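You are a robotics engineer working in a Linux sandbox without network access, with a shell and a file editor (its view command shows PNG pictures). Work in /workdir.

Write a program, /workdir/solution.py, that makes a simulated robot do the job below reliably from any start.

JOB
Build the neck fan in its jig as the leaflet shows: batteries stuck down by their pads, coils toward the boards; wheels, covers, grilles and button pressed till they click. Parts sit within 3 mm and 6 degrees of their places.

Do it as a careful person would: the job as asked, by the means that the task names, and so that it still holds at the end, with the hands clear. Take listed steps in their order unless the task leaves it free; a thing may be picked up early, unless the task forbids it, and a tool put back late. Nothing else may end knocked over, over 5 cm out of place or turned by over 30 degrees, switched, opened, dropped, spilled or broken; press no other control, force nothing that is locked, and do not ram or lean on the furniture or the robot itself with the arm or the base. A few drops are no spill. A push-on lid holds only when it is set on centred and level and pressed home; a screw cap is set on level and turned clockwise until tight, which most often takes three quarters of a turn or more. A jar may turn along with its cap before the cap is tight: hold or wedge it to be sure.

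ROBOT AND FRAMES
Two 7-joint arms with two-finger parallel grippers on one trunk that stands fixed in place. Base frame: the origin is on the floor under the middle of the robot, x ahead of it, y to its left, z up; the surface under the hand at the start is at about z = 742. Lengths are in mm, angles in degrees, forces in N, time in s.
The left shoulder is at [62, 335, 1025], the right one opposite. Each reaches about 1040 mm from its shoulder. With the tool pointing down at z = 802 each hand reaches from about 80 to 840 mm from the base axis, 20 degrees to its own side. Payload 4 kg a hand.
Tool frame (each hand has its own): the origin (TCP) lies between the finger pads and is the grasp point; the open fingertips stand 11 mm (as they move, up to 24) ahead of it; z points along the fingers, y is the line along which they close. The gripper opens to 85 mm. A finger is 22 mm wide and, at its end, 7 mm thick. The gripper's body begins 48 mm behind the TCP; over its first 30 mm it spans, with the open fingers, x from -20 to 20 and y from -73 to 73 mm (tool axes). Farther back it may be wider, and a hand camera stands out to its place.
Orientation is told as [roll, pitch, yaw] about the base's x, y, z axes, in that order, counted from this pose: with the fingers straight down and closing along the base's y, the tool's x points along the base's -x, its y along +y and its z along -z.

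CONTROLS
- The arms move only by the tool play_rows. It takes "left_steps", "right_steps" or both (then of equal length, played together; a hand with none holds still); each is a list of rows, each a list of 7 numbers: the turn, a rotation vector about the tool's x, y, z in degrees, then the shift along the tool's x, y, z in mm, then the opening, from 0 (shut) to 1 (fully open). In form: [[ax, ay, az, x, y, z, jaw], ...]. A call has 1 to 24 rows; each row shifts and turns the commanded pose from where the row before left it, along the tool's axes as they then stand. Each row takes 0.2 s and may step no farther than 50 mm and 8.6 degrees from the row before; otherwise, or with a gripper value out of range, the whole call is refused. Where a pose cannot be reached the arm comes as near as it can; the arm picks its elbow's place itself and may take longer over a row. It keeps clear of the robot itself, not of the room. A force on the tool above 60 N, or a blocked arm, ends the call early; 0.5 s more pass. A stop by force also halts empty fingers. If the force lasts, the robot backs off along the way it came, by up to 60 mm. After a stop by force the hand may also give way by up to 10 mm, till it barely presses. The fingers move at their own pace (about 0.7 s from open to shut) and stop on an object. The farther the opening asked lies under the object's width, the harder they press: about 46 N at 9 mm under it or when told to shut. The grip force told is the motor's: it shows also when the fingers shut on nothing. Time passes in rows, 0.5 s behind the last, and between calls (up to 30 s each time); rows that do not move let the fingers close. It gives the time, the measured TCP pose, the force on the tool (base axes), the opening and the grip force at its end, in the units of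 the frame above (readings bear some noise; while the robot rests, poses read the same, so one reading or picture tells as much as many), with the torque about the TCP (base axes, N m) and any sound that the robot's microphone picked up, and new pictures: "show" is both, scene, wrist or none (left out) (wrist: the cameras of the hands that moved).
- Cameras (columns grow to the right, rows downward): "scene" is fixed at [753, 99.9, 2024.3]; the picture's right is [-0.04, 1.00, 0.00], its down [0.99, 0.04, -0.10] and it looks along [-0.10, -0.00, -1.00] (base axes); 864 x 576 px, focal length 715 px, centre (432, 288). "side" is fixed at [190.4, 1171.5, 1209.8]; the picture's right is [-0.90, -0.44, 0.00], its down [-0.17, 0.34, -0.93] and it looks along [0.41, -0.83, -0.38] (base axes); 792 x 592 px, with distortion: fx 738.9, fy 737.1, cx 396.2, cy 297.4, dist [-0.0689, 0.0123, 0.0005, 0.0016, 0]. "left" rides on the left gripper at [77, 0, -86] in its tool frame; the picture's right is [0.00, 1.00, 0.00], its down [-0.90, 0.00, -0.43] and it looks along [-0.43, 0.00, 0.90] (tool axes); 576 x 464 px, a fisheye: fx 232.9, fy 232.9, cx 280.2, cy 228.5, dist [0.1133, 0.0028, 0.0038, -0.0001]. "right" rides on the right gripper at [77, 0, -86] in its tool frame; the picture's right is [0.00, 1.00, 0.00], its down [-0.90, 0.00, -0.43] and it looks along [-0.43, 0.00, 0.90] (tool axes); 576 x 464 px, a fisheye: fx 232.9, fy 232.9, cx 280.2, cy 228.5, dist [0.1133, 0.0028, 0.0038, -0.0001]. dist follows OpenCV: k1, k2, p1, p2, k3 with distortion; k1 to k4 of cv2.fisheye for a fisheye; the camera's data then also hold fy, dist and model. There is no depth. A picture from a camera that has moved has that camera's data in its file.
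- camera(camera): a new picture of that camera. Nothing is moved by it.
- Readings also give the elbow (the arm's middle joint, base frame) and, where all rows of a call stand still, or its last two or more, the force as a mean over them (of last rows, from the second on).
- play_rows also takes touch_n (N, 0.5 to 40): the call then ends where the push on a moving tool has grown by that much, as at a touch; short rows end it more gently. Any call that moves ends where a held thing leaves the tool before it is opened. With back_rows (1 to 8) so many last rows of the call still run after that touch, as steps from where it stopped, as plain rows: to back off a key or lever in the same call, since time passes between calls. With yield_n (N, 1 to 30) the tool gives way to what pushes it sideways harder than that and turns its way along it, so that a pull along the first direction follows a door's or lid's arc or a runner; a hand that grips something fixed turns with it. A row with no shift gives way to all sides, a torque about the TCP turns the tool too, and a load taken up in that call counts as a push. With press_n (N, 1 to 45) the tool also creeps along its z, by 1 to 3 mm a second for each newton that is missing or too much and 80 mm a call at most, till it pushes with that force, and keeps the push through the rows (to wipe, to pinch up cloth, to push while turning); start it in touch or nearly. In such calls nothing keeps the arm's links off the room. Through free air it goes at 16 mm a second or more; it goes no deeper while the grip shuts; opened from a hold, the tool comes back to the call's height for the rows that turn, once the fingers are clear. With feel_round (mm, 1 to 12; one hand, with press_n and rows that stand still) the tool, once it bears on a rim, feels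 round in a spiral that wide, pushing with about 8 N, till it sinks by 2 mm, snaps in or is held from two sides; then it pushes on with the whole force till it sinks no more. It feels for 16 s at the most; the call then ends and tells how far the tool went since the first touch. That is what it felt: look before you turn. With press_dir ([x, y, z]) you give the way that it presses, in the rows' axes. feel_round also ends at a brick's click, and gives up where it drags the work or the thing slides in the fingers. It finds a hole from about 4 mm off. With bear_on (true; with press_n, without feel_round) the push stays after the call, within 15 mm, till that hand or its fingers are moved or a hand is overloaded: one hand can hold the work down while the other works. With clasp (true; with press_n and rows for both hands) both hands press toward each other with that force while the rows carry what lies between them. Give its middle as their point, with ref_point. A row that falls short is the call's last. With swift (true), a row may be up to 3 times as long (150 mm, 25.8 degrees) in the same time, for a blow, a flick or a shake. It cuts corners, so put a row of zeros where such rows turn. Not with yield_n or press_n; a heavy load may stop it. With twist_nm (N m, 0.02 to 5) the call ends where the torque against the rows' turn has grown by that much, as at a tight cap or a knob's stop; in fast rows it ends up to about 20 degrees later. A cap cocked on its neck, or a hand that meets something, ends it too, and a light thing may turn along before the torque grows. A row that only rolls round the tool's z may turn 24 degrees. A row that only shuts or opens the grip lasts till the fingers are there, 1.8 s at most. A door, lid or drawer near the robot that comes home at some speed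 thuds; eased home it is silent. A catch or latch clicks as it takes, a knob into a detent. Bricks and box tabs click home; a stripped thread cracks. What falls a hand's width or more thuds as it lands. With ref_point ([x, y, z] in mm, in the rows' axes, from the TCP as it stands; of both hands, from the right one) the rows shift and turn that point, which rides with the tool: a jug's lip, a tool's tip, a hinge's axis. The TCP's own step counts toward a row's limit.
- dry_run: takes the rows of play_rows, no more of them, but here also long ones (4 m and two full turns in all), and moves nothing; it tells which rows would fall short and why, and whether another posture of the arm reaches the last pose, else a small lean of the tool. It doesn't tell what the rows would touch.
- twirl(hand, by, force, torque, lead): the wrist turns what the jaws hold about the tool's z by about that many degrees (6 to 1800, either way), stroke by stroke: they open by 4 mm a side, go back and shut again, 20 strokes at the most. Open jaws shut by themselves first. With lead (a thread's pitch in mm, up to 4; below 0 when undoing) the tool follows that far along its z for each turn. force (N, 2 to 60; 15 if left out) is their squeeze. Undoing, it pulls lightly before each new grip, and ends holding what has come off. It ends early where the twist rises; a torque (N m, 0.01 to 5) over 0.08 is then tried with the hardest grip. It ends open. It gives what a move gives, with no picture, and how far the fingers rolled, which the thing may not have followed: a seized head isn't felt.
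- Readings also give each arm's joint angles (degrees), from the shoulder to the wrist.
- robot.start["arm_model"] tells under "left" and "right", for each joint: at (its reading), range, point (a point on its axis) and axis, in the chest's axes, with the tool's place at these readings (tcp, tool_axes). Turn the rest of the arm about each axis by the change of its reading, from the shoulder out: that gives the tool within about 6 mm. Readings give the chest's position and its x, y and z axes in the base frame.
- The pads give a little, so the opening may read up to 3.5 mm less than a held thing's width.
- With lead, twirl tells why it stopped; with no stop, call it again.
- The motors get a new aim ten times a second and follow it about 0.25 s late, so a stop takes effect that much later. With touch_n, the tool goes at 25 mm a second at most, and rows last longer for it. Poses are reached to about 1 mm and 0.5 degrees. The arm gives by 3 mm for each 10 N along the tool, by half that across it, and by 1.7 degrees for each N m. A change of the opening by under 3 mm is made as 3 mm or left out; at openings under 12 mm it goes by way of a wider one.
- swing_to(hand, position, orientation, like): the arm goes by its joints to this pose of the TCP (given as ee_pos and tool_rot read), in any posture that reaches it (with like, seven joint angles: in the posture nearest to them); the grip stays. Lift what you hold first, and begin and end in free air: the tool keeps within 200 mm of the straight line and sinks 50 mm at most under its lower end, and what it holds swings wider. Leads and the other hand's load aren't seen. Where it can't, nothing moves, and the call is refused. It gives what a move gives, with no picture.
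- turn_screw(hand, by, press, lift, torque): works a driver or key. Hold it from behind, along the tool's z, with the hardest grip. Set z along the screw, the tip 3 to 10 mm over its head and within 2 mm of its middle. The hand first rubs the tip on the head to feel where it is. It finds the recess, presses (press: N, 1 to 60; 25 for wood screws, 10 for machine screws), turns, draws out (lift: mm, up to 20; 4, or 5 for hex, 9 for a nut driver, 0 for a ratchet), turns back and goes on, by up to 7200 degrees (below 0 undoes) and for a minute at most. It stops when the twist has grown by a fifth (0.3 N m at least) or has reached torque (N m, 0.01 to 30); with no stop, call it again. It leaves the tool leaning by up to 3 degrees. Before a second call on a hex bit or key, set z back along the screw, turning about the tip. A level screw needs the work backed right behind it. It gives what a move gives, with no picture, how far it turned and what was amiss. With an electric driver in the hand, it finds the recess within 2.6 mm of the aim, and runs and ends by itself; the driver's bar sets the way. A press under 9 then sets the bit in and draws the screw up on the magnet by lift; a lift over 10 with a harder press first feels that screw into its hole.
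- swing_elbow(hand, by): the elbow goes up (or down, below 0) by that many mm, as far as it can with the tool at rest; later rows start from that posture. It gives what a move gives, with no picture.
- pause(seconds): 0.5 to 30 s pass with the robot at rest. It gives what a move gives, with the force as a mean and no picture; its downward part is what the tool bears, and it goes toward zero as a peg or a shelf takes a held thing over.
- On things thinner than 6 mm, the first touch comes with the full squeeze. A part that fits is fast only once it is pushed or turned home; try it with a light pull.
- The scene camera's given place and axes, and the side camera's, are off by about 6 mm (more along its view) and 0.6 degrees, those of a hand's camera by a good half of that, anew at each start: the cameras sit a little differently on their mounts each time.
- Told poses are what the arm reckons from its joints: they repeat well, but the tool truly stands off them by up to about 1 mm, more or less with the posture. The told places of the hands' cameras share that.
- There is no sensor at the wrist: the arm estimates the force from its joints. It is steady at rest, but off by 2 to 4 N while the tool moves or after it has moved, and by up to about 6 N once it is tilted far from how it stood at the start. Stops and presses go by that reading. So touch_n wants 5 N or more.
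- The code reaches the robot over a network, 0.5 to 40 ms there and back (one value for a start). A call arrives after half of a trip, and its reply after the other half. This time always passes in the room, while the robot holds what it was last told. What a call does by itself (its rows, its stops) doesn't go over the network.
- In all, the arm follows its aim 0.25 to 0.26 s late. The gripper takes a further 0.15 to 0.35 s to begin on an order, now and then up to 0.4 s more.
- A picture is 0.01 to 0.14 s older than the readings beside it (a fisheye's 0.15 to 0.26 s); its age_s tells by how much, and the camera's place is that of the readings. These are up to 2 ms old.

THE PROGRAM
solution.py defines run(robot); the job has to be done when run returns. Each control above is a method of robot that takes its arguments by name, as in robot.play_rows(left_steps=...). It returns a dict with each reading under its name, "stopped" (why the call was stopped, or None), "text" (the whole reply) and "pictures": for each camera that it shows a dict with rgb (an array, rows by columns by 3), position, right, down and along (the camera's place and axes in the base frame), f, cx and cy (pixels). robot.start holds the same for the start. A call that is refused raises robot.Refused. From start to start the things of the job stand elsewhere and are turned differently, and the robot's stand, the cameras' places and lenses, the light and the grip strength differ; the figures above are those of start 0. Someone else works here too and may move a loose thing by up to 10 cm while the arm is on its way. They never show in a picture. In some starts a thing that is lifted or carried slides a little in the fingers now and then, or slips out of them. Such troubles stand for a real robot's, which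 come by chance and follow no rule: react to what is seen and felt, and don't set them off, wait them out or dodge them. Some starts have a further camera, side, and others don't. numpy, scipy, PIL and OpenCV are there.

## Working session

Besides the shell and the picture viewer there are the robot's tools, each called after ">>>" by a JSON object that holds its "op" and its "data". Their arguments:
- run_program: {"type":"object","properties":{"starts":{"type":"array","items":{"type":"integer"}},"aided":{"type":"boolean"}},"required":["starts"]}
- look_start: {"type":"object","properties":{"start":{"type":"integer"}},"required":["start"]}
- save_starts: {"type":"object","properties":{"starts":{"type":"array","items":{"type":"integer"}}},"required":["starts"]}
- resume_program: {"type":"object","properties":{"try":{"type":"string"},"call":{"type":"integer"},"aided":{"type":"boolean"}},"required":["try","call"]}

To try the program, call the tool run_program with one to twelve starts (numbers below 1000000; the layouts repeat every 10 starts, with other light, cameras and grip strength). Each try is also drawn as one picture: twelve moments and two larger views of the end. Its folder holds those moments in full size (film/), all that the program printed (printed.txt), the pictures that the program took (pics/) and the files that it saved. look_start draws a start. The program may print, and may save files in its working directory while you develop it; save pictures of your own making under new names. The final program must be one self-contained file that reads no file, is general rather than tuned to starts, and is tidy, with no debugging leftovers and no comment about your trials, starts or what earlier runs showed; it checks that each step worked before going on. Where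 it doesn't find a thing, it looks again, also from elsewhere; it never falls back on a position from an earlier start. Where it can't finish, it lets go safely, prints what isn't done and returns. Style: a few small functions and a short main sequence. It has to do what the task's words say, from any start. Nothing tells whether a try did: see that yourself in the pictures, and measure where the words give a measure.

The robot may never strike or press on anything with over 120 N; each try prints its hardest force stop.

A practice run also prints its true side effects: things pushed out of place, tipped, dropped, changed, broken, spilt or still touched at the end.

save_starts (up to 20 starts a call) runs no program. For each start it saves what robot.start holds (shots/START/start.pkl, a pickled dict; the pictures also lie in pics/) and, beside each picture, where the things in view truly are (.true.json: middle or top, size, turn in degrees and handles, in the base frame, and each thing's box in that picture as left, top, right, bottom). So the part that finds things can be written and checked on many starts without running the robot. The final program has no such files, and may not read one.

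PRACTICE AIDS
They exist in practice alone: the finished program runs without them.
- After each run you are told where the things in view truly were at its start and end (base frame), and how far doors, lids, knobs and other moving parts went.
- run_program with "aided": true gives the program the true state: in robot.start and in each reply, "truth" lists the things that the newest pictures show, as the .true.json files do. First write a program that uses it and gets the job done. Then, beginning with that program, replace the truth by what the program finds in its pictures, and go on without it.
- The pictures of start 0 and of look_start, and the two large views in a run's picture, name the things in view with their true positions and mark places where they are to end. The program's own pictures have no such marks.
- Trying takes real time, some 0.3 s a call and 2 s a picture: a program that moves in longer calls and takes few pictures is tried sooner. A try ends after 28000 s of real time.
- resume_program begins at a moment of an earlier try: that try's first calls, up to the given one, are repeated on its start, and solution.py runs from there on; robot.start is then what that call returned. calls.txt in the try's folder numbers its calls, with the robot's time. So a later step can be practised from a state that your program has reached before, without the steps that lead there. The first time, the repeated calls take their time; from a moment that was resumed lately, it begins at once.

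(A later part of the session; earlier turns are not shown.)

```bash
cd /workdir && cat src/d_fit.py src/e_find.py src/f_parts.py
```

```text
# ---------------------------------------------------------------- fitting shapes to pictures

def contour(edges, pose, view):
    """The model's points that form its contour from this camera, in the part's axes, and their tangents."""
    points, normal, wall, bend = edges[:, :3], edges[:, 3:6], edges[:, 6], edges[:, 7]
    to_eye = apply(inverse(pose), view.pose[:3, 3]) - points
    across, up = unit(np.c_[to_eye[:, 2], -np.sum(to_eye * normal, axis=1)]).T
    points = points + normal * (bend * across)[:, None] + np.outer(bend * up + wall * np.sign(up), [0, 0, 1])
    return points, np.cross([0, 0, 1], normal)


@dataclass
class Match:
    """Contour points of a model and where one picture shows them."""
    view: View
    points: np.ndarray
    pixels: np.ndarray
    normals: np.ndarray
    weights: np.ndarray

    def misses(self, pose, swell=0):
        return np.sum((self.view.project(apply(pose, self.points)) - self.pixels) * self.normals, axis=1) + swell


def visible_contour(edges, pose, view):
    points, tangents = contour(edges, pose, view)
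    seen = view.sees(apply(pose, points))
    pixels = view.project(apply(pose, points[seen]))
    way = unit(view.project(apply(pose, (points + 0.1 * tangents)[seen])) - pixels)
    return points[seen], pixels, np.c_[-way[:, 1], way[:, 0]], edges[seen, 8].astype(int)


def match(edges, pose, view, reach):
    """Seeks each contour point along its normal, up to reach pixels away."""
    points, pixels, normals, channel = visible_contour(edges, pose, view)
    steps = np.arange(-reach - 1.5, reach + 1.6, 0.5)
    profile = view.sample(channel, pixels[:, None] + steps[:, None] * normals[:, None])
    drop = -2 * gaussian_filter1d(profile, 1.2, axis=1, order=1, mode="nearest")
    peaks = np.where((drop >= np.roll(drop, 1, 1)) & (drop > np.roll(drop, -1, 1)), drop, 0)
    best = np.argmax((peaks * np.exp(-(steps / reach) ** 2))[:, 2:-2], axis=1) + 2
    a, b, c = (drop[np.arange(len(best)), best + k] for k in (-1, 0, 1))
    shift = steps[best] + np.clip(0.25 * (c - a) / np.maximum(2 * b - a - c, 1e-6), -0.5, 0.5)
    weights = np.clip((peaks[np.arange(len(best)), best] - 2) / 8, 0, 1)
    return Match(view, points, pixels + shift[:, None] * normals, normals, weights)


def solve(misses, weights, x, spread, scale):
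    """Least squares in which misses far above scale count little and x is held to within spread of zero."""
    for _ in range(2):
        now = misses(x)
        slopes = np.array([(misses(x + nudge) - now) / 1e-3 for nudge in np.eye(len(x)) * 1e-3]).T
        step = np.zeros(len(x))
        for _ in range(8):
            trust = weights / (max(scale, 0.7) ** 2 * (1 + ((now + slopes @ step) / scale) ** 2))
            step = -np.linalg.solve(slopes.T * trust @ slopes + np.diag(spread ** -2.0),
                                    slopes.T * trust @ now + x / spread ** 2)
        x = x + step
    return x


def adjust(edges, views, place, x, spread, reaches):
    """Tunes x till the model at place(x, view) lies on the pictures; also tells the share of its contour found."""
    x, spread = np.r_[x, 0], np.r_[spread, 0.15]
    for reach in reaches:
        matches = [match(edges, place(x, view), view, reach) for view in views]
        weights = np.concatenate([m.weights for m in matches])

        def misses(x):
            return np.concatenate([m.misses(place(x, m.view), x[-1]) for m in matches])

        x = solve(misses, weights, x, spread, reach / 4)
    return x, np.sum(weights * (np.abs(misses(x)) < 1)) / max(len(weights), 20)


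def fit(edges, views, pose, spread, reaches=(5, 3, 2)):
    """The pose of a model in these pictures, and the share of its contour that was found.

    spread is how far it may be from the given pose: along, then about its own x, y and z.
    """
    x, share = adjust(edges, views, lambda x, view: pose @ frame(x[:3], x[3:6]), np.zeros(6), spread, reaches)
    return pose @ frame(x[:3], x[3:6]), share


def fit_mount(edges, views, pose):
    """The pose of a level model of known height, how the camera sits on its mount, and the share found."""
    def place(x, view):
        return view.pose @ inverse(view.told @ frame(x[3:6], x[6:9])) @ pose @ flat(*x[:2], 0, x[2])

    x, share = adjust(edges, views, place, np.zeros(9), (10, 10, 3, 5, 5, 5, 1, 1, 1), (16, 12, 8, 5, 3, 2))
    return pose @ flat(*x[:2], 0, x[2]), frame(x[3:6], x[6:9]), share


# ---------------------------------------------------------------- finding shapes by their colours

def colours_of(rgb):
    hue, strength, value = cv2.split(cv2.cvtColor(rgb.astype(np.float32), cv2.COLOR_RGB2HSV))

    def hues(low, high, least=0.26):
        return ((hue - low) % 360 < high - low) & (strength > least) & (strength * value > 14)

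    mat, red = hues(95, 182), hues(-45, 11, 0.12)
    return {"mat": mat, "lime": hues(80, np.median(hue[mat]) - 9 if mat.any() else 140), "jig": hues(5, 30, 0.15),
            "pale": (strength <= 0.26) & (value > 45) & ~red, "blue": hues(192, 222), "navy": hues(212, 270),
            "yellow": hues(28, 70), "red": red}


def stamp(path, size, width=0):
    """A filter that averages over a polygon, or over a stripe of that width round it; all in pixels."""
    fine = np.zeros((4 * size, 4 * size), np.uint8)
    corners = [np.round(4 * path + 2 * size - 0.5).astype(np.int32)]
    if width:
        cv2.polylines(fine, corners, True, 1, int(8 * width))
    cv2.fillPoly(fine, corners, 0 if width else 1)
    return fine.reshape(size, 4, size, 4).sum(axis=(1, 3)).astype(np.float32) / fine.sum()


class Chart:
    """A picture redrawn as the bench looks from straight above, sorted into colours."""

    def __init__(self, view, centre, half, step):
        x, y = np.meshgrid(np.arange(-half[0], half[0], step), np.arange(-half[1], half[1], step))
        self.view, self.step, self.points = view, step, np.dstack([x, y, 0 * x]) + np.asarray(centre, float)
        self.pixels = view.project(self.points).astype(np.float32)
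        colours, seen = colours_of(self.redraw(view.rgb)), view.sees(self.points)
        bench = cv2.morphologyEx(np.uint8(seen & (colours["mat"] | colours["jig"])), cv2.MORPH_OPEN, np.ones((3, 3)))
        bench = cv2.morphologyEx(bench, cv2.MORPH_CLOSE, np.ones((7, 7)))
        outlines = sorted(cv2.findContours(bench, cv2.RETR_EXTERNAL, cv2.CHAIN_APPROX_SIMPLE)[0], key=cv2.contourArea)
        self.bench = seen & (cv2.fillPoly(0 * bench, [cv2.convexHull(o) for o in outlines[-1:]], 1) > 0)
        self.colours = {name: np.float32(mask & self.bench) for name, mask in colours.items()}

    def redraw(self, image):
        return cv2.remap(image, self.pixels, None, cv2.INTER_LINEAR)

    def share(self, colours, path, width=0):
        """For each point, how much of the polygon laid there, or of a stripe round it, has these colours."""
        size = 2 * int((np.abs(path).max() + width) / self.step) + 3
        mask = sum(self.colours[name] for name in colours.split())
        return cv2.filter2D(mask, -1, stamp(path / self.step, size, width / self.step), borderType=cv2.BORDER_CONSTANT)

    def falls(self, channel):
        """Where a channel falls steeply, for each of 24 directions."""
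        along_y, along_x = np.gradient(-self.redraw(self.view.channels[channel]))
        steep = np.hypot(along_x, along_y)
        drops = [along_x * float(x) + along_y * float(y) for x, y in ring(1)[:-1:2]]
        marks = [np.clip(drop / 6 - 0.4, 0, 1) * (drop > 0.87 * steep) for drop in drops]
        return [0.4 * mark + 0.6 * cv2.dilate(mark, np.ones((3, 3))) for mark in marks]

    def contour_share(self, edges, pose, falls):
        """For each point, how much of the contour is seen if the model is moved there from this pose."""
        points, eye = apply(pose, contour(edges, pose, self.view)[0]), self.view.pose[:3, 3]
        points = eye + (points - eye) * (eye[2] - self.points[0, 0, 2]) / (eye[2] - points[:, 2:])
        cells = np.round((points - pose[:3, 3])[:, :2] / self.step).astype(int)
        ways = np.round((np.degrees(np.arctan2(edges[:, 4], edges[:, 3])) + yaw_of(pose)) / 15).astype(int) % 24
        return sum(np.roll(falls[c][way], -cell, (1, 0)) for c, way, cell in zip(edges[:, 8], ways, cells)) / len(edges)

    def spots(self, shape, count=5):
        """The best places for a shape with its middle at the chart's height: (score, pose)."""
        edges = shape.edges[::len(shape.edges) // 80 + 1]
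        falls = {channel: self.falls(int(channel)) for channel in set(edges[:, 8])}

        def score(yaw):
            pose = flat(*self.points.mean(axis=(0, 1)), yaw) @ frame(-shape.middle)
            path = shape.outline @ pose[:2, :2].T
            return (self.contour_share(edges, pose, falls) ** 2 * np.minimum(self.share(shape.colours, path) / 0.7, 1)
                    * (1 - 0.7 * self.share(shape.colours, path, width=6)))

        scores = np.array([score(yaw) for yaw in shape.yaws])
        best, spots = scores.max(axis=0), []
        for _ in range(count):
            i, j = np.unravel_index(best.argmax(), best.shape)
            pose = flat(*self.points[i, j], shape.yaws[scores[:, i, j].argmax()])
            spots.append((best[i, j], raised(pose, -shape.middle[2])))
            best[length(self.points - self.points[i, j]) < 25] = 0
        return spots


# ---------------------------------------------------------------- the parts, in the leaflet's order

@dataclass(eq=False)
class Part:
    name: str
    colours: str
    outline: np.ndarray
    edges: np.ndarray
    grips: list  # x, y, the side that the camera is on and the width between the fingers
    height: float
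    tips: float  # the fingertips' height over its underside
    seat: tuple  # its place on the base
    entry: float  # how far over its seat it first meets something
    stop: float = 0  # how far over its seat it rests till it is pressed
    drop: float = 0  # how far over its seat it is let go, where the fingers have no room to go on
    spare_grips: tuple = ()  # only for moving it about the bench
    symmetry: float = 360  # the least turn that leaves it the same
    pitch: float = 16  # how far the hand may lean as it sets it in
    presses: tuple = ()  # where it is pressed home
    clicks: bool = False
    base: str = "shell"
    side: str = "right"

    def __post_init__(self):
        self.edges = np.vstack(self.edges)
        self.middle = np.r_[(self.outline.min(axis=0) + self.outline.max(axis=0)) / 2, self.edges[:, 2].mean()]
        self.body = np.array([(x, y, z) for x, y in self.outline for z in (0, self.height)])
        self.yaws = [0] if self.symmetry == ROUND else list(range(0, self.symmetry, 3))
        self.title = f"{self.side} {self.name}".strip()

    def on_left(self, **changes):
        mirror = dict(side="left", outline=self.outline * (1, -1), edges=mirrored(self.edges),
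                      seat=np.multiply(self.seat, (1, -1, 1)), presses=[(x, -y) for x, y in self.presses],
                      grips=[(x, -y, -heading, width) for x, y, heading, width in self.grips])
        return replace(self, **{**mirror, **changes})


def across(width, x=0, y=0, heading=0, every=180):
    return [(x, y, heading + turn, width) for turn in range(0, 360, every)]


def band_grips(*angles):
    return [grip for a in angles for grip in across(15, *ring(BAND_RADIUS, BAND_CENTRE, 0, a)[0], a + 90)]


ROUND = 1
SHELL = Part("shell", "pale", pod_outline(), shell_edges(), across(52, x=57), height=22, tips=7, seat=(-82.4, -75, 0),
             entry=9, base="jig")
MOTOR = Part("motor", "pale", ring(7), motor_edges(), across(14, every=15), height=13.6, tips=3.2, seat=(0, 0, 2),
             entry=3, symmetry=ROUND, pitch=8)
WHEEL = Part("wheel", "yellow", ring(20.5), wheel_edges(), across(41.4, every=15), height=13.2, tips=7.2,
             seat=(0, 0, 5.2), entry=12, drop=10.4, symmetry=ROUND, pitch=0, presses=((0, 0),), clicks=True)
PLATE = Part("window plate", "pale", ring(25.4), plate_edges(), across(13, every=15), height=9.6, tips=3.7,
             seat=(0, 0, 18.7), entry=3.5, symmetry=90)
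BATTERY = Part("battery", "blue", box(-34, 34, -9, 9), battery_edges(), across(18), height=19, tips=5.7,
               seat=(66, 0, 2), entry=8, drop=7.8, pitch=8, presses=((0, 0),))
BOARD = Part("board", "lime pale", box(-12, 12, -12, 12), board_edges(LIME, 0.8, 9.4), across(8.6, 5.1, 1.5, 90),
             height=9.6, tips=4, seat=(124.1, 3, 9.6), entry=5, spare_grips=across(12, x=4.4), pitch=8)
BAND = Part("neck band", "pale", np.vstack([band_arc(7, 72), band_arc(-7, -72)]), band_edges(), band_grips(0),
            height=12, tips=2, seat=(69.5, 0, 6.5), entry=12, spare_grips=band_grips(-22, 22), base="jig", side="")
COVER = Part("cover", "pale", pod_outline(), cover_edges(), across(51.5, x=66), height=15, tips=4.5, seat=(0, 0, 18),
             entry=5, stop=1, presses=((70, 0), (30, 0), (145, 9)), clicks=True)
BUTTON = Part("button", "red", ring(6.5), button_edges(), across(13, every=15), height=10, tips=4.5,
              seat=(123.6, 2.7, 14.8), entry=4, stop=1.3, symmetry=ROUND, presses=((0, 0),), clicks=True, base="cover")
GRILLE = Part("grille", "red", ring(21), grille_edges(RED), across(42, every=15), height=9, tips=3.5, seat=(0, 0, 11.8),
              entry=4, stop=1.3, symmetry=ROUND, pitch=8, presses=((0, 0),), clicks=True, base="cover")
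PARTS = [SHELL, SHELL.on_left(), MOTOR, MOTOR.on_left(), WHEEL, WHEEL.on_left(), PLATE, PLATE.on_left(),
         BATTERY, BATTERY.on_left(), BOARD,
         BOARD.on_left(colours="navy pale", edges=board_edges(BLUE, 1, 6.5), grips=across(5.5, 3.75, -1.5, 90)),
         BAND, COVER, COVER.on_left(), BUTTON, GRILLE, GRILLE.on_left(colours="blue", edges=grille_edges(BLUE))]
```

```bash
cd /workdir && cat src/g_hand.py src/h_bench.py src/i_look.py
```

```text
# ---------------------------------------------------------------- moving a hand

TIP, WRIST, WIDE = tip_reach(0), 309.5, 85
NEAR, FAR = 275, 722  # the wrist's distances from its shoulder between which the arm moves freely


def line(start, end, step=45):
    """Poses along the straight way from start to end, a row apart."""
    shift, turn = end[:3, 3] - start[:3, 3], turn_of(inverse(start) @ end)
    count = int(max(length(shift) / step, length(turn) / 7.5)) + 1
    return [frame(shift * u) @ start @ frame(turn=turn * u) for u in np.linspace(0, 1, count + 1)[1:]]


class Hand:
    """One arm with its gripper and camera; aim is the pose that it was last told to take."""

    def __init__(self, robot, name):
        self.robot, self.name, self.reading = robot, name, robot.start
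        self.side = 1 if name == "left" else -1
        self.shoulder = np.array([60, 330 * self.side, 1025.0])
        self.home = self.pointing((150, 690 * self.side, 890))
        self.aim, self.jaw = self.pose, WIDE
        self.mount, self.jig = np.eye(4), None

    def read(self, what):
        return np.array(self.reading[f"{self.name}_{what}"])

    @property
    def pose(self):
        turn = Rotation.from_euler("xyz", self.read("tool_rot"), degrees=True).as_rotvec(degrees=True)
        return frame(self.read("ee_pos"), turn) @ frame(turn=(0, 180, 0))

    @property
    def parked(self):
        return length((self.pose - self.home)[:3, 3]) < 20

    def bearing(self, point):
        return np.degrees(np.arctan2(point[1] - self.shoulder[1], point[0] - self.shoulder[0]))

    def polar(self, pose):
        """A pose as bearing and distance from the shoulder, height, lean (two angles) and twist of the wrist."""
        bearing = self.bearing(pose[:3, 3])
        local = inverse(flat(*self.shoulder[:2], 0, bearing)) @ pose @ DOWN
        twist = yaw_of(local)
        return np.r_[bearing, local[[0, 2], 3], turn_of(local @ flat(yaw=-twist))[:2], twist]

    def from_polar(self, bearing, distance, height, lean_x, lean_y, twist):
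        return (flat(*self.shoulder[:2], 0, bearing) @ frame((distance, 0, height), (lean_x, lean_y, 0))
                @ flat(yaw=twist) @ DOWN)

    def reaches(self, pose):
        return NEAR < length(apply(pose, (0, 0, -WRIST)) - self.shoulder) < FAR and abs(self.polar(pose)[5]) < 150

    def pointing(self, point, twist=0):
        """The most upright pose within reach that has the shut fingertips at point."""
        for lean in sorted(range(-20, 60), key=abs):
            pose = self.from_polar(self.bearing(point), length((point - self.shoulder)[:2]), point[2], 0, -lean, twist)
            if self.reaches(pose @ flat(z=-TIP)):
                return pose @ flat(z=-TIP)
        raise Trouble("out of reach")

    def move(self, *poses, jaw=None, step=45, **options):
        """Goes straight through the poses; tells whether it got to the end without a stop."""
        self.jaw = self.jaw if jaw is None else min(max(jaw, 0), WIDE)
        path = [self.aim]
        for pose in poses or [self.aim]:
            path += line(path[-1], pose, step)
        steps = [inverse(a) @ b for a, b in zip(path, path[1:])]
        rows = [np.r_[turn_of(s), s[:3, 3], self.jaw / WIDE].tolist() for s in steps]
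        for first in range(0, len(rows), 24):
            self.reading = self.robot.play_rows(**{f"{self.name}_steps": rows[first:first + 24]}, **options)
            if self.reading["stopped"]:
                self.aim = self.pose
                if "left the tool" in self.reading["stopped"]:
                    raise Trouble("it slipped out of the fingers")
                return False
        miss = inverse(path[-1]) @ self.pose
        drift = 0 if length(self.read("ft_force")) > 8 else np.clip(length(miss[:3, 3]) / 2.5, 0.25, 1)
        self.aim = path[-1] @ frame(drift * miss[:3, 3], drift * turn_of(miss))
        return True

    def go(self, *poses, **options):
        if not self.move(*poses, **options):
            raise Trouble(self.reading["stopped"])

    def touches(self, pose, force=6):
        """Creeps toward pose; tells whether something was met on the way."""
        return not self.move(pose, step=3, touch_n=force)

    def settle(self, pose):
        """Comes down to pose again and again till the joints' friction leaves the tool right over it."""
        self.go(pose)
        for _ in range(6):
            if length((self.pose - pose)[:2, 3]) > 0.5:
                self.go(raised(pose, 3), pose)

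    def travel(self, pose, floor, gate, **options):
        """Goes round the shoulder to pose, above floor, and beyond x = gate only straight out and in."""
        ends = [raised(p, max(floor - p[2, 3], 0)) for p in (self.aim, pose)]
        a, b = (self.polar(flat(x=min(gate - p[0, 3], 0)) @ p) for p in ends)
        count = int(max(abs(b[0] - a[0]) / 20, abs(b[5] - a[5]) / 60)) + 1
        arc = [self.from_polar(*p) for p in np.linspace(a, b, count + 1)]
        detour = [flat(x=min(gate - p[0, 3], 0)) @ p for p in arc]
        close = length((pose - self.aim)[:2, 3]) < 90 and abs(b[5] - a[5]) < 120
        self.go(ends[0], *(ends if close else detour), ends[1], pose, **options)

    def unwind(self):
        """Swings the arm home into its plain posture, with the elbow up."""
        bearing = self.bearing(self.home[:3, 3])
        self.reading = self.robot.swing_to(hand=self.name, position=self.home[:3, 3].tolist(),
                                           orientation=[0, 0, float(wrap(bearing + 180))],
                                           like=[-abs(float(bearing)), 20, 0, 110, 0, 50, 0])
        self.aim = self.pose

    def look(self):
        self.reading = self.robot.pause(seconds=0.5)
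        picture = self.robot.camera(camera=self.name)["pictures"][self.name]
        return View(picture, self.mount, self.pose, float(self.read("opening")))


# ---------------------------------------------------------------- the bench

JIG, JIG_HALF, JIG_HEIGHT = np.vstack(jig_edges()), np.array([132, 124]), 12
FIXED = 0.01  # a spread that lets nothing move


def gripper(opening):
    """Blocks round the gripper: from x, to x, half the width and the z of the front end, in the tool's axes."""
    tip, half = tip_reach(opening), opening / 2
    return [(-11, 11, half + 8, tip), (-11, 11, half + 13, tip - 7), (-12, 12, half + 17, tip - 14),
            (-20, 20, half + 31, tip - 36), (-20, 20, 70, -48), (-45, 100, 45, -62)]


def clearance(tool, opening, points):
    """How far the gripper stays from these points; below zero it would hit one."""
    x, y, z = apply(inverse(tool), points).T
    return min(np.max([back - x, x - front, abs(y) - wide, z - end], axis=0).min(initial=99)
               for back, front, wide, end in gripper(opening))


def lowest(tool, opening):
    return apply(tool, [(x, y, end) for *xs, wide, end in gripper(opening) for x in xs for y in (-wide, wide)])[:, 2].min()


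class Bench:
    """The hands and what is known of the table, the jig, the leaflet and the parts built in."""

    def __init__(self, robot):
        self.robot, self.hands = robot, [Hand(robot, "left"), Hand(robot, "right")]
        self.height, self.gate, self.scene_mount = 742, 600, np.eye(4)
        self.jig, self.leaflet = None, np.zeros((0, 3))
        self.built = {}  # each part's pose in the jig's axes
        self.failed = np.zeros((0, 4, 4))  # the tool's poses at grasps that failed

    @property
    def floor(self):
        """The least height at which a hand carries a part over everything on the bench."""
        return self.height + JIG_HEIGHT + 46 + max([22] + [pose[2, 3] + p.height for p, pose in self.built.items()])

    def park(self, *hands):
        for hand in hands:
            if not hand.parked:
                hand.travel(hand.home, self.floor, self.gate)
                if abs(hand.read("joint angles")[2]) > 15:
                    hand.unwind()

    def send(self, hand, pose, **options):
        self.park(*[other for other in self.hands if other is not hand])
        hand.travel(pose, self.floor, self.gate, **options)

    def allows(self, hand, pose, opening=WIDE):
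        """Whether the hand reaches this pose clear of the leaflet, also a little above it and opened wider."""
        return (hand.reaches(pose) and hand.reaches(raised(pose, max(self.floor - pose[2, 3], 0)))
                and clearance(pose, opening, self.leaflet) > 6
                and clearance(raised(pose, 32), min(opening + 32, WIDE), self.leaflet) > 6)

    def nearest_hand(self, point):
        return min(self.hands, key=lambda hand: max(length(point - hand.shoulder), 720) + 20 * hand.parked
                   + length(point - hand.shoulder) / 100)

    def on_jig(self, points, margin=0):
        return np.all(np.abs(apply(inverse(self.jig), points)[..., :2]) < JIG_HALF + margin, axis=-1)

    def scene(self):
        self.park(*self.hands)
        return View(self.robot.camera(camera="scene")["pictures"]["scene"], self.scene_mount)

    def chart(self, view, centre=(650, 100), half=(450, 800), height=8, step=2):
        view = view.without(self.leaflet) if len(self.leaflet) else view
        return Chart(view, (*centre[:2], self.height + height), half, step)


def calibrate(bench, hand, jig):
    """Finds the jig as this arm reckons it, by touch and sight, and how the hand's camera sits."""
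    spot = (-88, 75 * hand.side, 0)
    bench.send(hand, hand.pointing(apply(raised(jig, 150), spot)))
    views = [hand.look()]
    jig, share = fit(jig_edges()[0], views, jig, (30, 30, 15, FIXED, FIXED, 8), (40, 25, 12, 6, 3))
    for x, y, twist in ((-90, 80, -120), (-120, -40, -50), (10, 90, 0), (-120, -20, 50), (-80, 80, 120)):
        bench.send(hand, hand.pointing(apply(jig, (x, y * hand.side, 55)), twist))
        views.append(hand.look())
    jig = fit_mount(JIG, views, jig)[0]
    chart = Chart(views[0], jig[:3, 3], (150, 150), 1)
    bare = chart.share("jig", ring(20))
    spots = apply(jig, [spot, (-35, 85 * hand.side, 0), (-90, 0, 0)])
    spot = max(spots, key=lambda p: round(bare.flat[length(chart.points - p).argmin()], 1))
    bench.send(hand, raised(hand.pointing(spot), 25), jaw=0)
    if share < 0.6 or not hand.touches(raised(hand.pointing(spot), -20)):
        raise Trouble("the jig is not where it seemed")
    jig[2, 3] = apply(hand.pose, [(-11, 0, TIP), (11, 0, TIP)])[:, 2].min() + 0.3
    hand.jig, hand.mount, share = fit_mount(JIG, views, jig)
    log('cal', hand.name, six(hand.jig), hand.mount[:3, 3], turn_of(hand.mount), share)  #dbg
    hand.go(raised(hand.pose, 50))
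    hand.go(jaw=WIDE)
    if share < 0.6:
        raise Trouble(f"the {hand.name} camera does not make out the jig")


def survey(bench):
    """Finds the jig, the table's height and the leaflet, and sets the cameras right."""
    for hand in bench.hands:
        hand.unwind()
    scene = bench.scene()
    chart = bench.chart(scene, height=JIG_HEIGHT, step=4)
    plate = SimpleNamespace(colours="jig", outline=box(-132, 132, -124, 124), edges=jig_edges()[0],
                            middle=np.zeros(3), yaws=range(-30, 31, 2))
    jig = chart.spots(plate)[0][1]
    for hand in bench.hands:
        calibrate(bench, hand, jig)
        jig = bench.jig = hand.jig.copy()
        bench.height = jig[2, 3] - JIG_HEIGHT
    seen = fit(jig_edges()[0], [scene], jig, (30, 30, FIXED, FIXED, FIXED, 1), (14, 8, 4, 2))[0]
    scene.pose = jig @ inverse(seen) @ scene.pose
    bench.scene_mount = inverse(scene.told) @ scene.pose
    fits = [fit(leaflet_edges(), [scene], jig @ flat(172, y, -JIG_HEIGHT), (30, 60, FIXED, FIXED, FIXED, 8),
                (25, 15, 8, 4, 2)) for y in (-150, -75, 0, 75, 150)]
    leaflet = max(fits, key=lambda found: found[1])[0]
    log('leaflet', six(inverse(jig) @ leaflet), [f[1] for f in fits])  #dbg
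    front = [(x, y, x * LEAFLET_SLOPE) for x in np.linspace(0, LEAFLET_DEPTH, 24) for y in np.linspace(-1, 1, 29)]
    back = [(x, y, z) for x in range(0, 241, 15) for y in (-1, 1) for z in range(0, 251, 15) if z < x * LEAFLET_SLOPE]
    bench.leaflet = apply(leaflet, np.array(front + back) * (1, LEAFLET_HALF, 1))
    bench.gate = bench.leaflet[:, 0].min() - 110


# ---------------------------------------------------------------- looking for a part

@dataclass
class Sighting:
    pose: np.ndarray
    hand: Hand
    views: list


def close_views(bench, hand, point):
    """Pictures of a point from three sides, each taken when it is asked for."""
    for twist in (0, 55, -55):
        for back in (60, 90, 120, 150, 180):
            pose = hand.pointing(apply(flat(*point[:2], bench.height + 80, hand.bearing(point)), (-back, 0, 0)), twist)
            if bench.allows(hand, pose):
                bench.send(hand, pose, jaw=WIDE)
                yield hand.look()
                break


def spots_of(bench, part, view, heights=(0,), **area):
    """Where a picture may show this part at one of these heights over the table, the likeliest place first."""
    spots = [spot for z in heights for spot in bench.chart(view, height=z + part.middle[2], **area).spots(part)]
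    twins = [bench.jig @ pose for other, pose in bench.built.items() if other.name == part.name]
    log('   spots', part.title, [(round(float(s), 2), *p[:3, 3].round().tolist()) for s, p in sorted(spots, key=lambda spot: -spot[0])[:4]])  #dbg
    return [pose for score, pose in sorted(spots, key=lambda spot: -spot[0])
            if score > 0.1 and all(length((pose - twin)[:2, 3]) > 15 for twin in twins)]


def measure(part, views, pose):
    """The part's pose near the given one, level unless a tilt fits clearly better, and the share found."""
    middle, turn = frame(part.middle), FIXED if part.symmetry == ROUND else 6
    edges = part.edges - np.r_[part.middle, np.zeros(6)]
    level = fit(edges, views, levelled(pose @ middle), (5, 5, 5, FIXED, FIXED, turn), (8, 5, 3, 2))
    roll = 0 if part.name == "battery" else 1
    tilts = [(0, 0)] if level[1] > 0.8 else [(0, 0), (0, 18), (0, -18), (18 * roll, 0), (-18 * roll, 0)]
    tilted = max((fit(edges, views, pose @ middle @ frame(turn=(*tilt, 0)), (5, 5, 5, 8 * roll + FIXED, 8, turn),
                      (8, 5, 3, 2)) for tilt in tilts), key=lambda found: found[1])
    pose, share = tilted if tilted[1] > level[1] + 0.08 else level
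    return pose @ inverse(middle), share


def coil_forward(pose, views):
    """The battery's pose with its x toward the end that shows the red coil."""
    def redness(end):
        points = apply(end, list(itertools.product((34.5, 35.5, 36.5), (-2, 0, 2), (8, 10, 12, 14))))
        colours = [cv2.remap(view.rgb, view.project(points)[None].astype(np.float32), None, cv2.INTER_LINEAR)[0]
                   for view in views]
        return np.maximum(np.array(colours, float) @ (1, -2, 1), 0).mean()

    log('   coil', redness(pose), redness(pose @ flat(yaw=180)))  #dbg
    return max(pose, pose @ flat(yaw=180), key=redness)


def inspect(bench, hand, part, guess):
    """Looks closely for the part round a guess; None if it is not there."""
    point, half = apply(guess, part.middle), 60 + length(part.outline - part.middle[:2]).max()
    views = list(close_views(bench, hand, point))
    if len(views) < 2:
        return None
    pose, share = measure(part, views, guess)
    if share < 0.85:
        heights = (0, 12, 24, 36, 46) if bench.on_jig(point, 40) else (0,)
        spots = spots_of(bench, part, views[0], heights, centre=point, half=(half, half), step=half / 100)
        pose, share = max([(pose, share)] + [measure(part, views, spot) for spot in spots[:2 + len(heights)]],
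                          key=lambda found: found[1])
    log('  seen', part.title, hand.name, six(pose) - [0, 0, bench.height, 0, 0, 0], share)  #dbg
    keep('seen', part, views, pose)  #dbg
    if share < 0.65:
        return None
    return Sighting(coil_forward(pose, views) if part.name == "battery" else pose, hand, views)


def guesses(bench, part):
    """Places worth a close look: from the scene camera first, then from a sweep with the hands' cameras."""
    spots = spots_of(bench, part, bench.scene())
    pair = part.side == "right" and part.name in ("motor", "wheel", "window plate", "battery")
    yield from sorted(spots[:1 + pair], key=lambda pose: pose[1, 3]) + spots[1 + pair:2]
    yield from spots_of(bench, part, bench.scene())[:3]
    if QUICK: return  #dbg
    for x, y in ((760, 620), (760, 330), (430, 620), (430, 250), (600, 50), (430, -100), (760, -120), (760, -420),
                 (430, -420)):
        point = np.array([min(x, bench.gate + 60), y, bench.height + 170])
        hand = bench.nearest_hand(point)
        bench.send(hand, hand.pointing(point - (60, 0, 0)), jaw=WIDE)
        yield from spots_of(bench, part, hand.look(), centre=(x + 50, y), half=(280, 280), step=1.5)[:1]


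def find(bench, part, hints):
    for guess in itertools.chain(hints, guesses(bench, part)):
        sighting = inspect(bench, bench.nearest_hand(apply(guess, part.middle)), part, guess)
        if sighting:
            return sighting
    raise Lost(f"the {part.title} is nowhere to be seen the right way up")


def obstacles(bench, part, sighting):
    """Points on top of the jig, of the parts built in and of whatever the pictures show on the mat round a part."""
    taken, bare = False, False
    for view in sighting.views:
        chart = Chart(view.without(apply(sighting.pose, part.body)),
                      (*apply(sighting.pose, part.middle)[:2], bench.height + 3), (110, 110), 2)
        taken, bare = taken | chart.bench, bare | (chart.colours["mat"] > 0)
    taken = cv2.morphologyEx(np.uint8(taken & ~bare), cv2.MORPH_OPEN, np.ones((2, 2))) > 0
    return np.vstack([chart.points[taken & ~bench.on_jig(chart.points, 12)] + (0, 0, 17),
                      chart.points[bench.on_jig(chart.points, 1)] + (0, 0, JIG_HEIGHT - 3),
                      apply(bench.jig, JIG[:, :3] * (1, 1, 2)),
                      *[apply(bench.jig @ pose, other.edges[:, :3]) for other, pose in bench.built.items()]])
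```

```bash
cd /workdir && cat src/j_plan.py src/k_work.py
```

```text
# ---------------------------------------------------------------- choosing a grasp

PITCHES = (0, 8, -8, 16, -16, 24, 32, 40, 48)


@dataclass
class Grasp:
    part: Part
    hand: Hand
    grip: np.ndarray  # the tool's pose in the part's axes
    width: float
    turn: float  # the part's turn in its seat; None if it first has to be set down elsewhere
    cost: float

    @property
    def holds(self):
        return max(self.width - 5.5, 2) < self.hand.read("opening") < self.width + 2.5


def base_of(bench, part):
    """The built-in part that this one is set on; None for the jig."""
    return next((other for other in bench.built if (other.name, other.side) == (part.base, part.side)), None)


def seat_of(bench, hand, part, turn=0):
    return hand.jig @ bench.built.get(base_of(bench, part), np.eye(4)) @ flat(*part.seat, turn)


def grip_at(x, y, heading, width, pitch, tips):
    """The tool's pose in a part's axes; the more it leans, the nearer the pads' low corner is to x, y."""
    corner = np.copysign(11, pitch)
    return (flat(x, y, tips, heading) @ DOWN @ frame((-corner * np.exp(-abs(pitch) / 25), 0, 0), (0, pitch, 0))
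            @ flat(corner, 0, -tip_reach(width)))


def grasps(bench, part, pose, direct):
    """The grasps within reach; direct ones also let the same hand set the part in."""
    grips = [*part.grips, *([] if direct else part.spare_grips)]
    pitches = [pitch for pitch in PITCHES if abs(pitch) <= part.pitch or not direct]
    for hand, (x, y, heading, width), pitch in itertools.product(bench.hands, grips, pitches):
        grip = grip_at(x, y, heading, width, pitch, part.tips if direct else min(part.tips, 3))
        turn = -part.symmetry * round(heading / part.symmetry) if direct else None
        tools = [pose @ grip] + ([seat_of(bench, hand, part, turn) @ grip] if direct else [])
        if all(bench.allows(hand, tool, width + 8) for tool in tools):
            strain = sum((hand.polar(tool)[5] / 80) ** 2 + ((hand.polar(tool)[1] - 520) / 150) ** 2 for tool in tools)
            yield Grasp(part, hand, grip, width, turn, abs(pitch) + strain + abs(y) / 5 + (0 if direct else 40))


def choose_grasp(bench, part, sighting, ways=(True, False)):
    """The easiest grasp that has room for the fingers and has not failed here before."""
    around = obstacles(bench, part, sighting)

    def cost(grasp):
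        tool = sighting.pose @ grasp.grip
        failures = sum(length(off[:3, 3]) < 8 and length(turn_of(off)) < 35 for off in inverse(tool) @ bench.failed)
        return grasp.cost + 15 * max(1 - clearance(tool, grasp.width + 8, around), 0) + 10 * failures

    options = [grasp for direct in ways for grasp in grasps(bench, part, sighting.pose, direct)]
    if not options:
        raise Lost(f"the {part.title} lies out of reach")
    g = min(options, key=cost); log('  grasp', g.hand.name, 'turn', g.turn, 'cost', g.cost, cost(g), g.hand.polar(sighting.pose @ g.grip))  #dbg
    return min(options, key=cost)


def free_place(bench, grasp):
    """A pose on the bare mat that this grasp reaches and from which the part can be taken to its seat."""
    part, chart = grasp.part, bench.chart(bench.scene(), height=0)
    room = chart.step * cv2.distanceTransform(np.uint8(chart.colours["mat"]), cv2.DIST_L2, 3)
    footprint = np.c_[part.outline, 0 * part.outline[:, 0]]
    points = chart.points[::8, ::8][room[::8, ::8] > 40]
    points = points[np.argsort(length(points[:, :2] - (500, bench.jig[1, 3] / 2)))]
    for margin, point, twist in itertools.product((40, 25), points, (0, 30, -30, 60, -60, 90, -90)):
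        yaw = grasp.hand.bearing(point) + twist - yaw_of(grasp.grip @ DOWN)
        pose = flat(*point, yaw) @ flat(*-part.middle[:2])
        cells = (apply(pose, footprint) - chart.points[0, 0])[:, 1::-1].T / chart.step
        if (map_coordinates(room, cells, order=0).min() > margin and bench.allows(grasp.hand, pose @ grasp.grip)
                and all(any(grasps(bench, part, pose @ flat(yaw=end), True))
                        for end in ((0, 180) if part.name == "battery" else (0,)))):
            return pose
    raise Trouble(f"there is no room to set the {part.title} down")


# ---------------------------------------------------------------- handling a part

CARRY = 22  # mm a row
SHIFTS = [(0, 0), *map(tuple, ring(0.8)[:-1:8]), *map(tuple, ring(1.6)[4::8])]


def pick(bench, grasp, sighting):
    """Takes the part up, after a last look that it is still there."""
    part, hand = grasp.part, grasp.hand
    if hand is not sighting.hand:
        sighting = inspect(bench, hand, part, sighting.pose) or sighting
    bench.send(hand, raised(sighting.pose @ grasp.grip, 32), jaw=grasp.width + 40)
    view = hand.look()
    spread = (3, 3, 0.2, FIXED, FIXED, FIXED if part.symmetry == ROUND else 1)
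    pose, share = fit(part.edges, [view], sighting.pose, spread, (4, 3, 2))
    log('  last look', six(inverse(sighting.pose) @ pose), share)  #dbg
    keep('pre', part, [view], pose)  #dbg
    if share < 0.4:
        raise Trouble("it is no longer where it was")
    tool = pose @ grasp.grip
    hand.go(raised(tool, part.height + 3), jaw=grasp.width + 8)
    if not hand.touches(tool) or hand.pose[2, 3] < tool[2, 3] + 1.5:
        hand.go(jaw=grasp.width - 2)
        hand.go(jaw=grasp.width - 9)
    log('  grip', hand.read("opening"), hand.read("grasp_force"), six(inverse(tool) @ hand.pose), hand.read("ft_force"))  #dbg
    if not grasp.holds:
        bench.failed = np.r_[bench.failed, [tool]]
        hand.go(jaw=grasp.width + 8)
        raise Trouble("the fingers did not get hold of it")
    grasp.grip = grasp.grip @ frame((inverse(tool) @ hand.pose)[:3, 3] * (1, 0, 1))
    hand.go(raised(hand.aim, 30), step=10)


def release(grasp, play):
    grasp.hand.go(jaw=grasp.width + play)
    grasp.hand.go(raised(grasp.hand.aim, 30), step=10)


def set_down(bench, grasp, place):
    """Sets the part down at this place; returns the place."""
    bench.send(grasp.hand, raised(place @ grasp.grip, 20), step=CARRY)
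    grasp.hand.touches(raised(place @ grasp.grip, -6))
    log('  set down', six(place), (grasp.hand.pose - place @ grasp.grip)[:3, 3])  #dbg
    release(grasp, 8)
    return place


def check_grip(grasp, views):
    """Corrects the grip from pictures of the part in the fingers; it may be squeezed but must not have slid."""
    part, pads = grasp.part, flat(z=tip_reach(grasp.width) - 3)
    squeeze, turn = min(views[0].opening / grasp.width, 1) if grasp.width > 30 else 1, part.symmetry != ROUND

    def held(x, scale=1):
        return pads @ frame(x[:3], x[3:6]) @ np.diag([1, scale, 1, 1]) @ inverse(grasp.grip @ pads)

    def fitted(spread, reaches):
        return adjust(part.edges, views, lambda x, view: view.tool @ held(x, squeeze + x[6]), np.zeros(7),
                      (*spread, turn + FIXED, 0.02), reaches)

    x, share = fitted((0.7, 0.5, 0.1, 0.1, 0.3), (3, 2, 2))
    slide, slide_share = fitted((4, 0.5, 4, 0.3, 5), (10, 6, 4, 2))
    log('  held', x, share, '|', slide[[0, 2, 4]], slide_share)  #dbg
    keep('held', part, views, views[0].tool @ held(x, squeeze + x[6]), inverse(grasp.grip))  #dbg
    clear = 0.5 if grasp.width > 16 else 0.7  # a narrow part lies in the fingers' shadow
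    if (share > clear and abs(x[0]) > 1.4) or (slide_share > max(share + 0.15, clear) and abs(slide[4]) < 20):
        raise Trouble("it slid in the fingers")
    if share > clear:
        grasp.grip = inverse(held(x))


def see_base(bench, hand, part, views):
    """Brings the pose of what the part is set on up to date from these pictures."""
    base = base_of(bench, part)
    if base:
        pose, share = fit(base.edges, views, hand.jig @ bench.built[base], (1, 1, 0.1, FIXED, FIXED, 0.5), (4, 3, 2))
        log('  base', six(inverse(hand.jig @ bench.built[base]) @ pose), share)  #dbg
        keep('base', part, views, pose, base.edges)  #dbg
        if share > 0.7:
            bench.built[base] = inverse(hand.jig) @ pose


def aim(bench, grasp):
    """Brings the part over its seat, looking at both; returns the tool's pose with the part seated."""
    part, hand = grasp.part, grasp.hand
    hover = seat_of(bench, hand, part, grasp.turn) @ grasp.grip
    hover = raised(hover, max(part.entry + 10, bench.floor - 6 - hover[2, 3]))
    aside = hand.jig @ flat(y=-apply(inverse(hand.jig) @ hover, (-30, 0, 70))[1], z=6) @ inverse(hand.jig) @ hover
    views = []
    for pose in [aside] * int(bench.allows(hand, aside)) + [hover]:
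        bench.send(hand, pose, step=CARRY)
        views.append(hand.look())
    check_grip(grasp, views)
    see_base(bench, hand, part, [view.without(apply(view.tool @ inverse(grasp.grip), part.body)) for view in views])
    return seat_of(bench, hand, part, grasp.turn) @ grasp.grip


def lower(hand, part, seated):
    """Lowers the part into its seat, trying a little to each side while it bears on something."""
    def proud(shift):
        hand.go(raised(hand.aim, max(seated[2, 3] + part.entry + 1 - hand.aim[2, 3], 0)),
                flat(*shift, part.entry + 1) @ seated)
        met = hand.touches(flat(*shift, part.stop - 7) @ seated, force=7)
        log('  lower', np.array(shift), met, (hand.pose - seated)[:3, 3], hand.read("ft_force"))  #dbg
        return hand.pose[2, 3] - seated[2, 3] - part.stop

    if hand.touches(raised(seated, part.entry + 2)):
        raise Trouble("something is in its way")
    if part.drop:
        return hand.settle(raised(seated, part.drop))
    hand.settle(raised(seated, part.entry + 1))
    heights = {}
    for shift in SHIFTS:
        heights[shift] = proud(shift)
        if heights[shift] < 0.9:
            return None
    if min(heights.values()) > 2.5 or not any(proud(shift) < min(heights.values()) + 0.5
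                                              for shift in sorted(heights, key=heights.get)[:3] * 2):
        raise Trouble("it does not go into its seat")


def carry(bench, grasp, sighting):
    """Takes the part to its seat, or first to a handier place; returns where it was let go."""
    part, hand = grasp.part, grasp.hand
    place = free_place(bench, grasp) if grasp.turn is None else None
    pick(bench, grasp, sighting)
    try:
        if place is not None:
            return set_down(bench, grasp, place)
        lower(hand, part, aim(bench, grasp))
        release(grasp, 3.5)
        return seat_of(bench, hand, part)
    except Trouble as trouble:
        print(f"{part.title}: {trouble}")
        log('  TROUBLE', trouble)  #dbg
        hand.go()
        return set_down(bench, grasp, sighting.pose) if grasp.holds else hand.pose @ inverse(grasp.grip)


def in_seat(bench, part, sighting, proud=0):
    """Whether the pictures show the part in its seat, or no more than proud above it."""
    hand, pose = sighting.hand, sighting.pose
    if length((pose - seat_of(bench, hand, part))[:3, 3]) > 15:
        return False
    see_base(bench, hand, part, [view.without(apply(pose, part.body)) for view in sighting.views])
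    off = inverse(seat_of(bench, hand, part)) @ pose
    off = off @ flat(yaw=-part.symmetry * round(yaw_of(off) / part.symmetry))
    rise = (apply(off, part.body) - part.body)[:, 2].max()
    log('  CHECK', part.title, six(off), 'rise', rise, six(inverse(hand.jig) @ pose))  #dbg
    return length((apply(off, part.middle) - part.middle)[:2]) < 2.9 and abs(yaw_of(off)) < 5.5 and rise < 3 + proud


def press(bench, hand, part, pose):
    """Presses the part home with shut fingers; tells whether it clicked, if it is one that clicks."""
    for x, y in part.presses:
        point = apply(pose, (x, y, part.height))
        top = hand.pointing(point, wrap(yaw_of(hand.jig) - hand.bearing(point)))
        bench.send(hand, raised(top, 14), jaw=0)
        idle = hand.read("ft_force")
        hand.touches(raised(top, -6))
        clicked = False
        for _ in range(16):
            log('  press', (hand.pose - top)[:3, 3], hand.read("ft_force") - idle)  #dbg
            missing = idle + (0, 0, 52 if part.clicks else 32) - hand.read("ft_force")
            clicked = bool(hand.reading.get("heard"))
            if clicked or missing[2] < 3:
                break
            hand.move(frame(np.clip(-missing / (6, 6, 2), -4, 4)) @ hand.aim, step=2)
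        hand.robot.pause(seconds=2)
        hand.go(raised(top, 20), step=10)
        if clicked:
            return True
    return not part.clicks


def build_in(bench, part):
    """Finds the part, sets it in and presses it, till pictures show it home."""
    hints, pressed = [], not part.presses
    for _ in range(12):
        try:
            sighting = find(bench, part, hints)
            hints = [sighting.pose]
            if not in_seat(bench, part, sighting, proud=0 if pressed else 3):
                if hasattr(part, 'n') and part.n > 2: break  #dbg
                part.n = getattr(part, 'n', 0) + 1  #dbg
                pressed = not part.presses
                hints = [carry(bench, choose_grasp(bench, part, sighting), sighting)]
            elif not pressed:
                pressed = press(bench, sighting.hand, part, sighting.pose)
                if not pressed: break  #dbg
            else:
                bench.built[part] = inverse(sighting.hand.jig) @ sighting.pose
                return
        except Trouble as trouble:
            print(f"{part.title}: {trouble}")
            log('  TROUBLE', trouble)  #dbg
    raise Lost(f"the {part.title} could not be built in")


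def clear_batteries(bench):
    """Moves any battery that lies on the jig or against another thing to the bare mat."""
    for guess in spots_of(bench, BATTERY, bench.scene())[:2]:
        sighting = inspect(bench, bench.nearest_hand(guess[:3, 3]), BATTERY, guess)
        if sighting:
            near = np.abs(apply(inverse(sighting.pose), obstacles(bench, BATTERY, sighting)))
            if np.sum((near[:, 0] < 46) & (near[:, 1] < 21)) > 10:
                carry(bench, choose_grasp(bench, BATTERY, sighting, ways=(False,)), sighting)


def run(robot):
    bench = Bench(robot)
    try:
        survey(bench)
        clear_batteries(bench)
        for part in PARTS:
            part in bench.built or log('PART', part.title); checkpoint(bench)  #dbg
            build_in(bench, part)
    except (Trouble, Lost, robot.Refused) as trouble:
        print(f"Stopped: {trouble}.")
    bench.park(*bench.hands)
    missing = [part.title for part in PARTS if part not in bench.built]
    print("Not done: " + ", ".join(missing) if missing else "The neck fan is built.")
```

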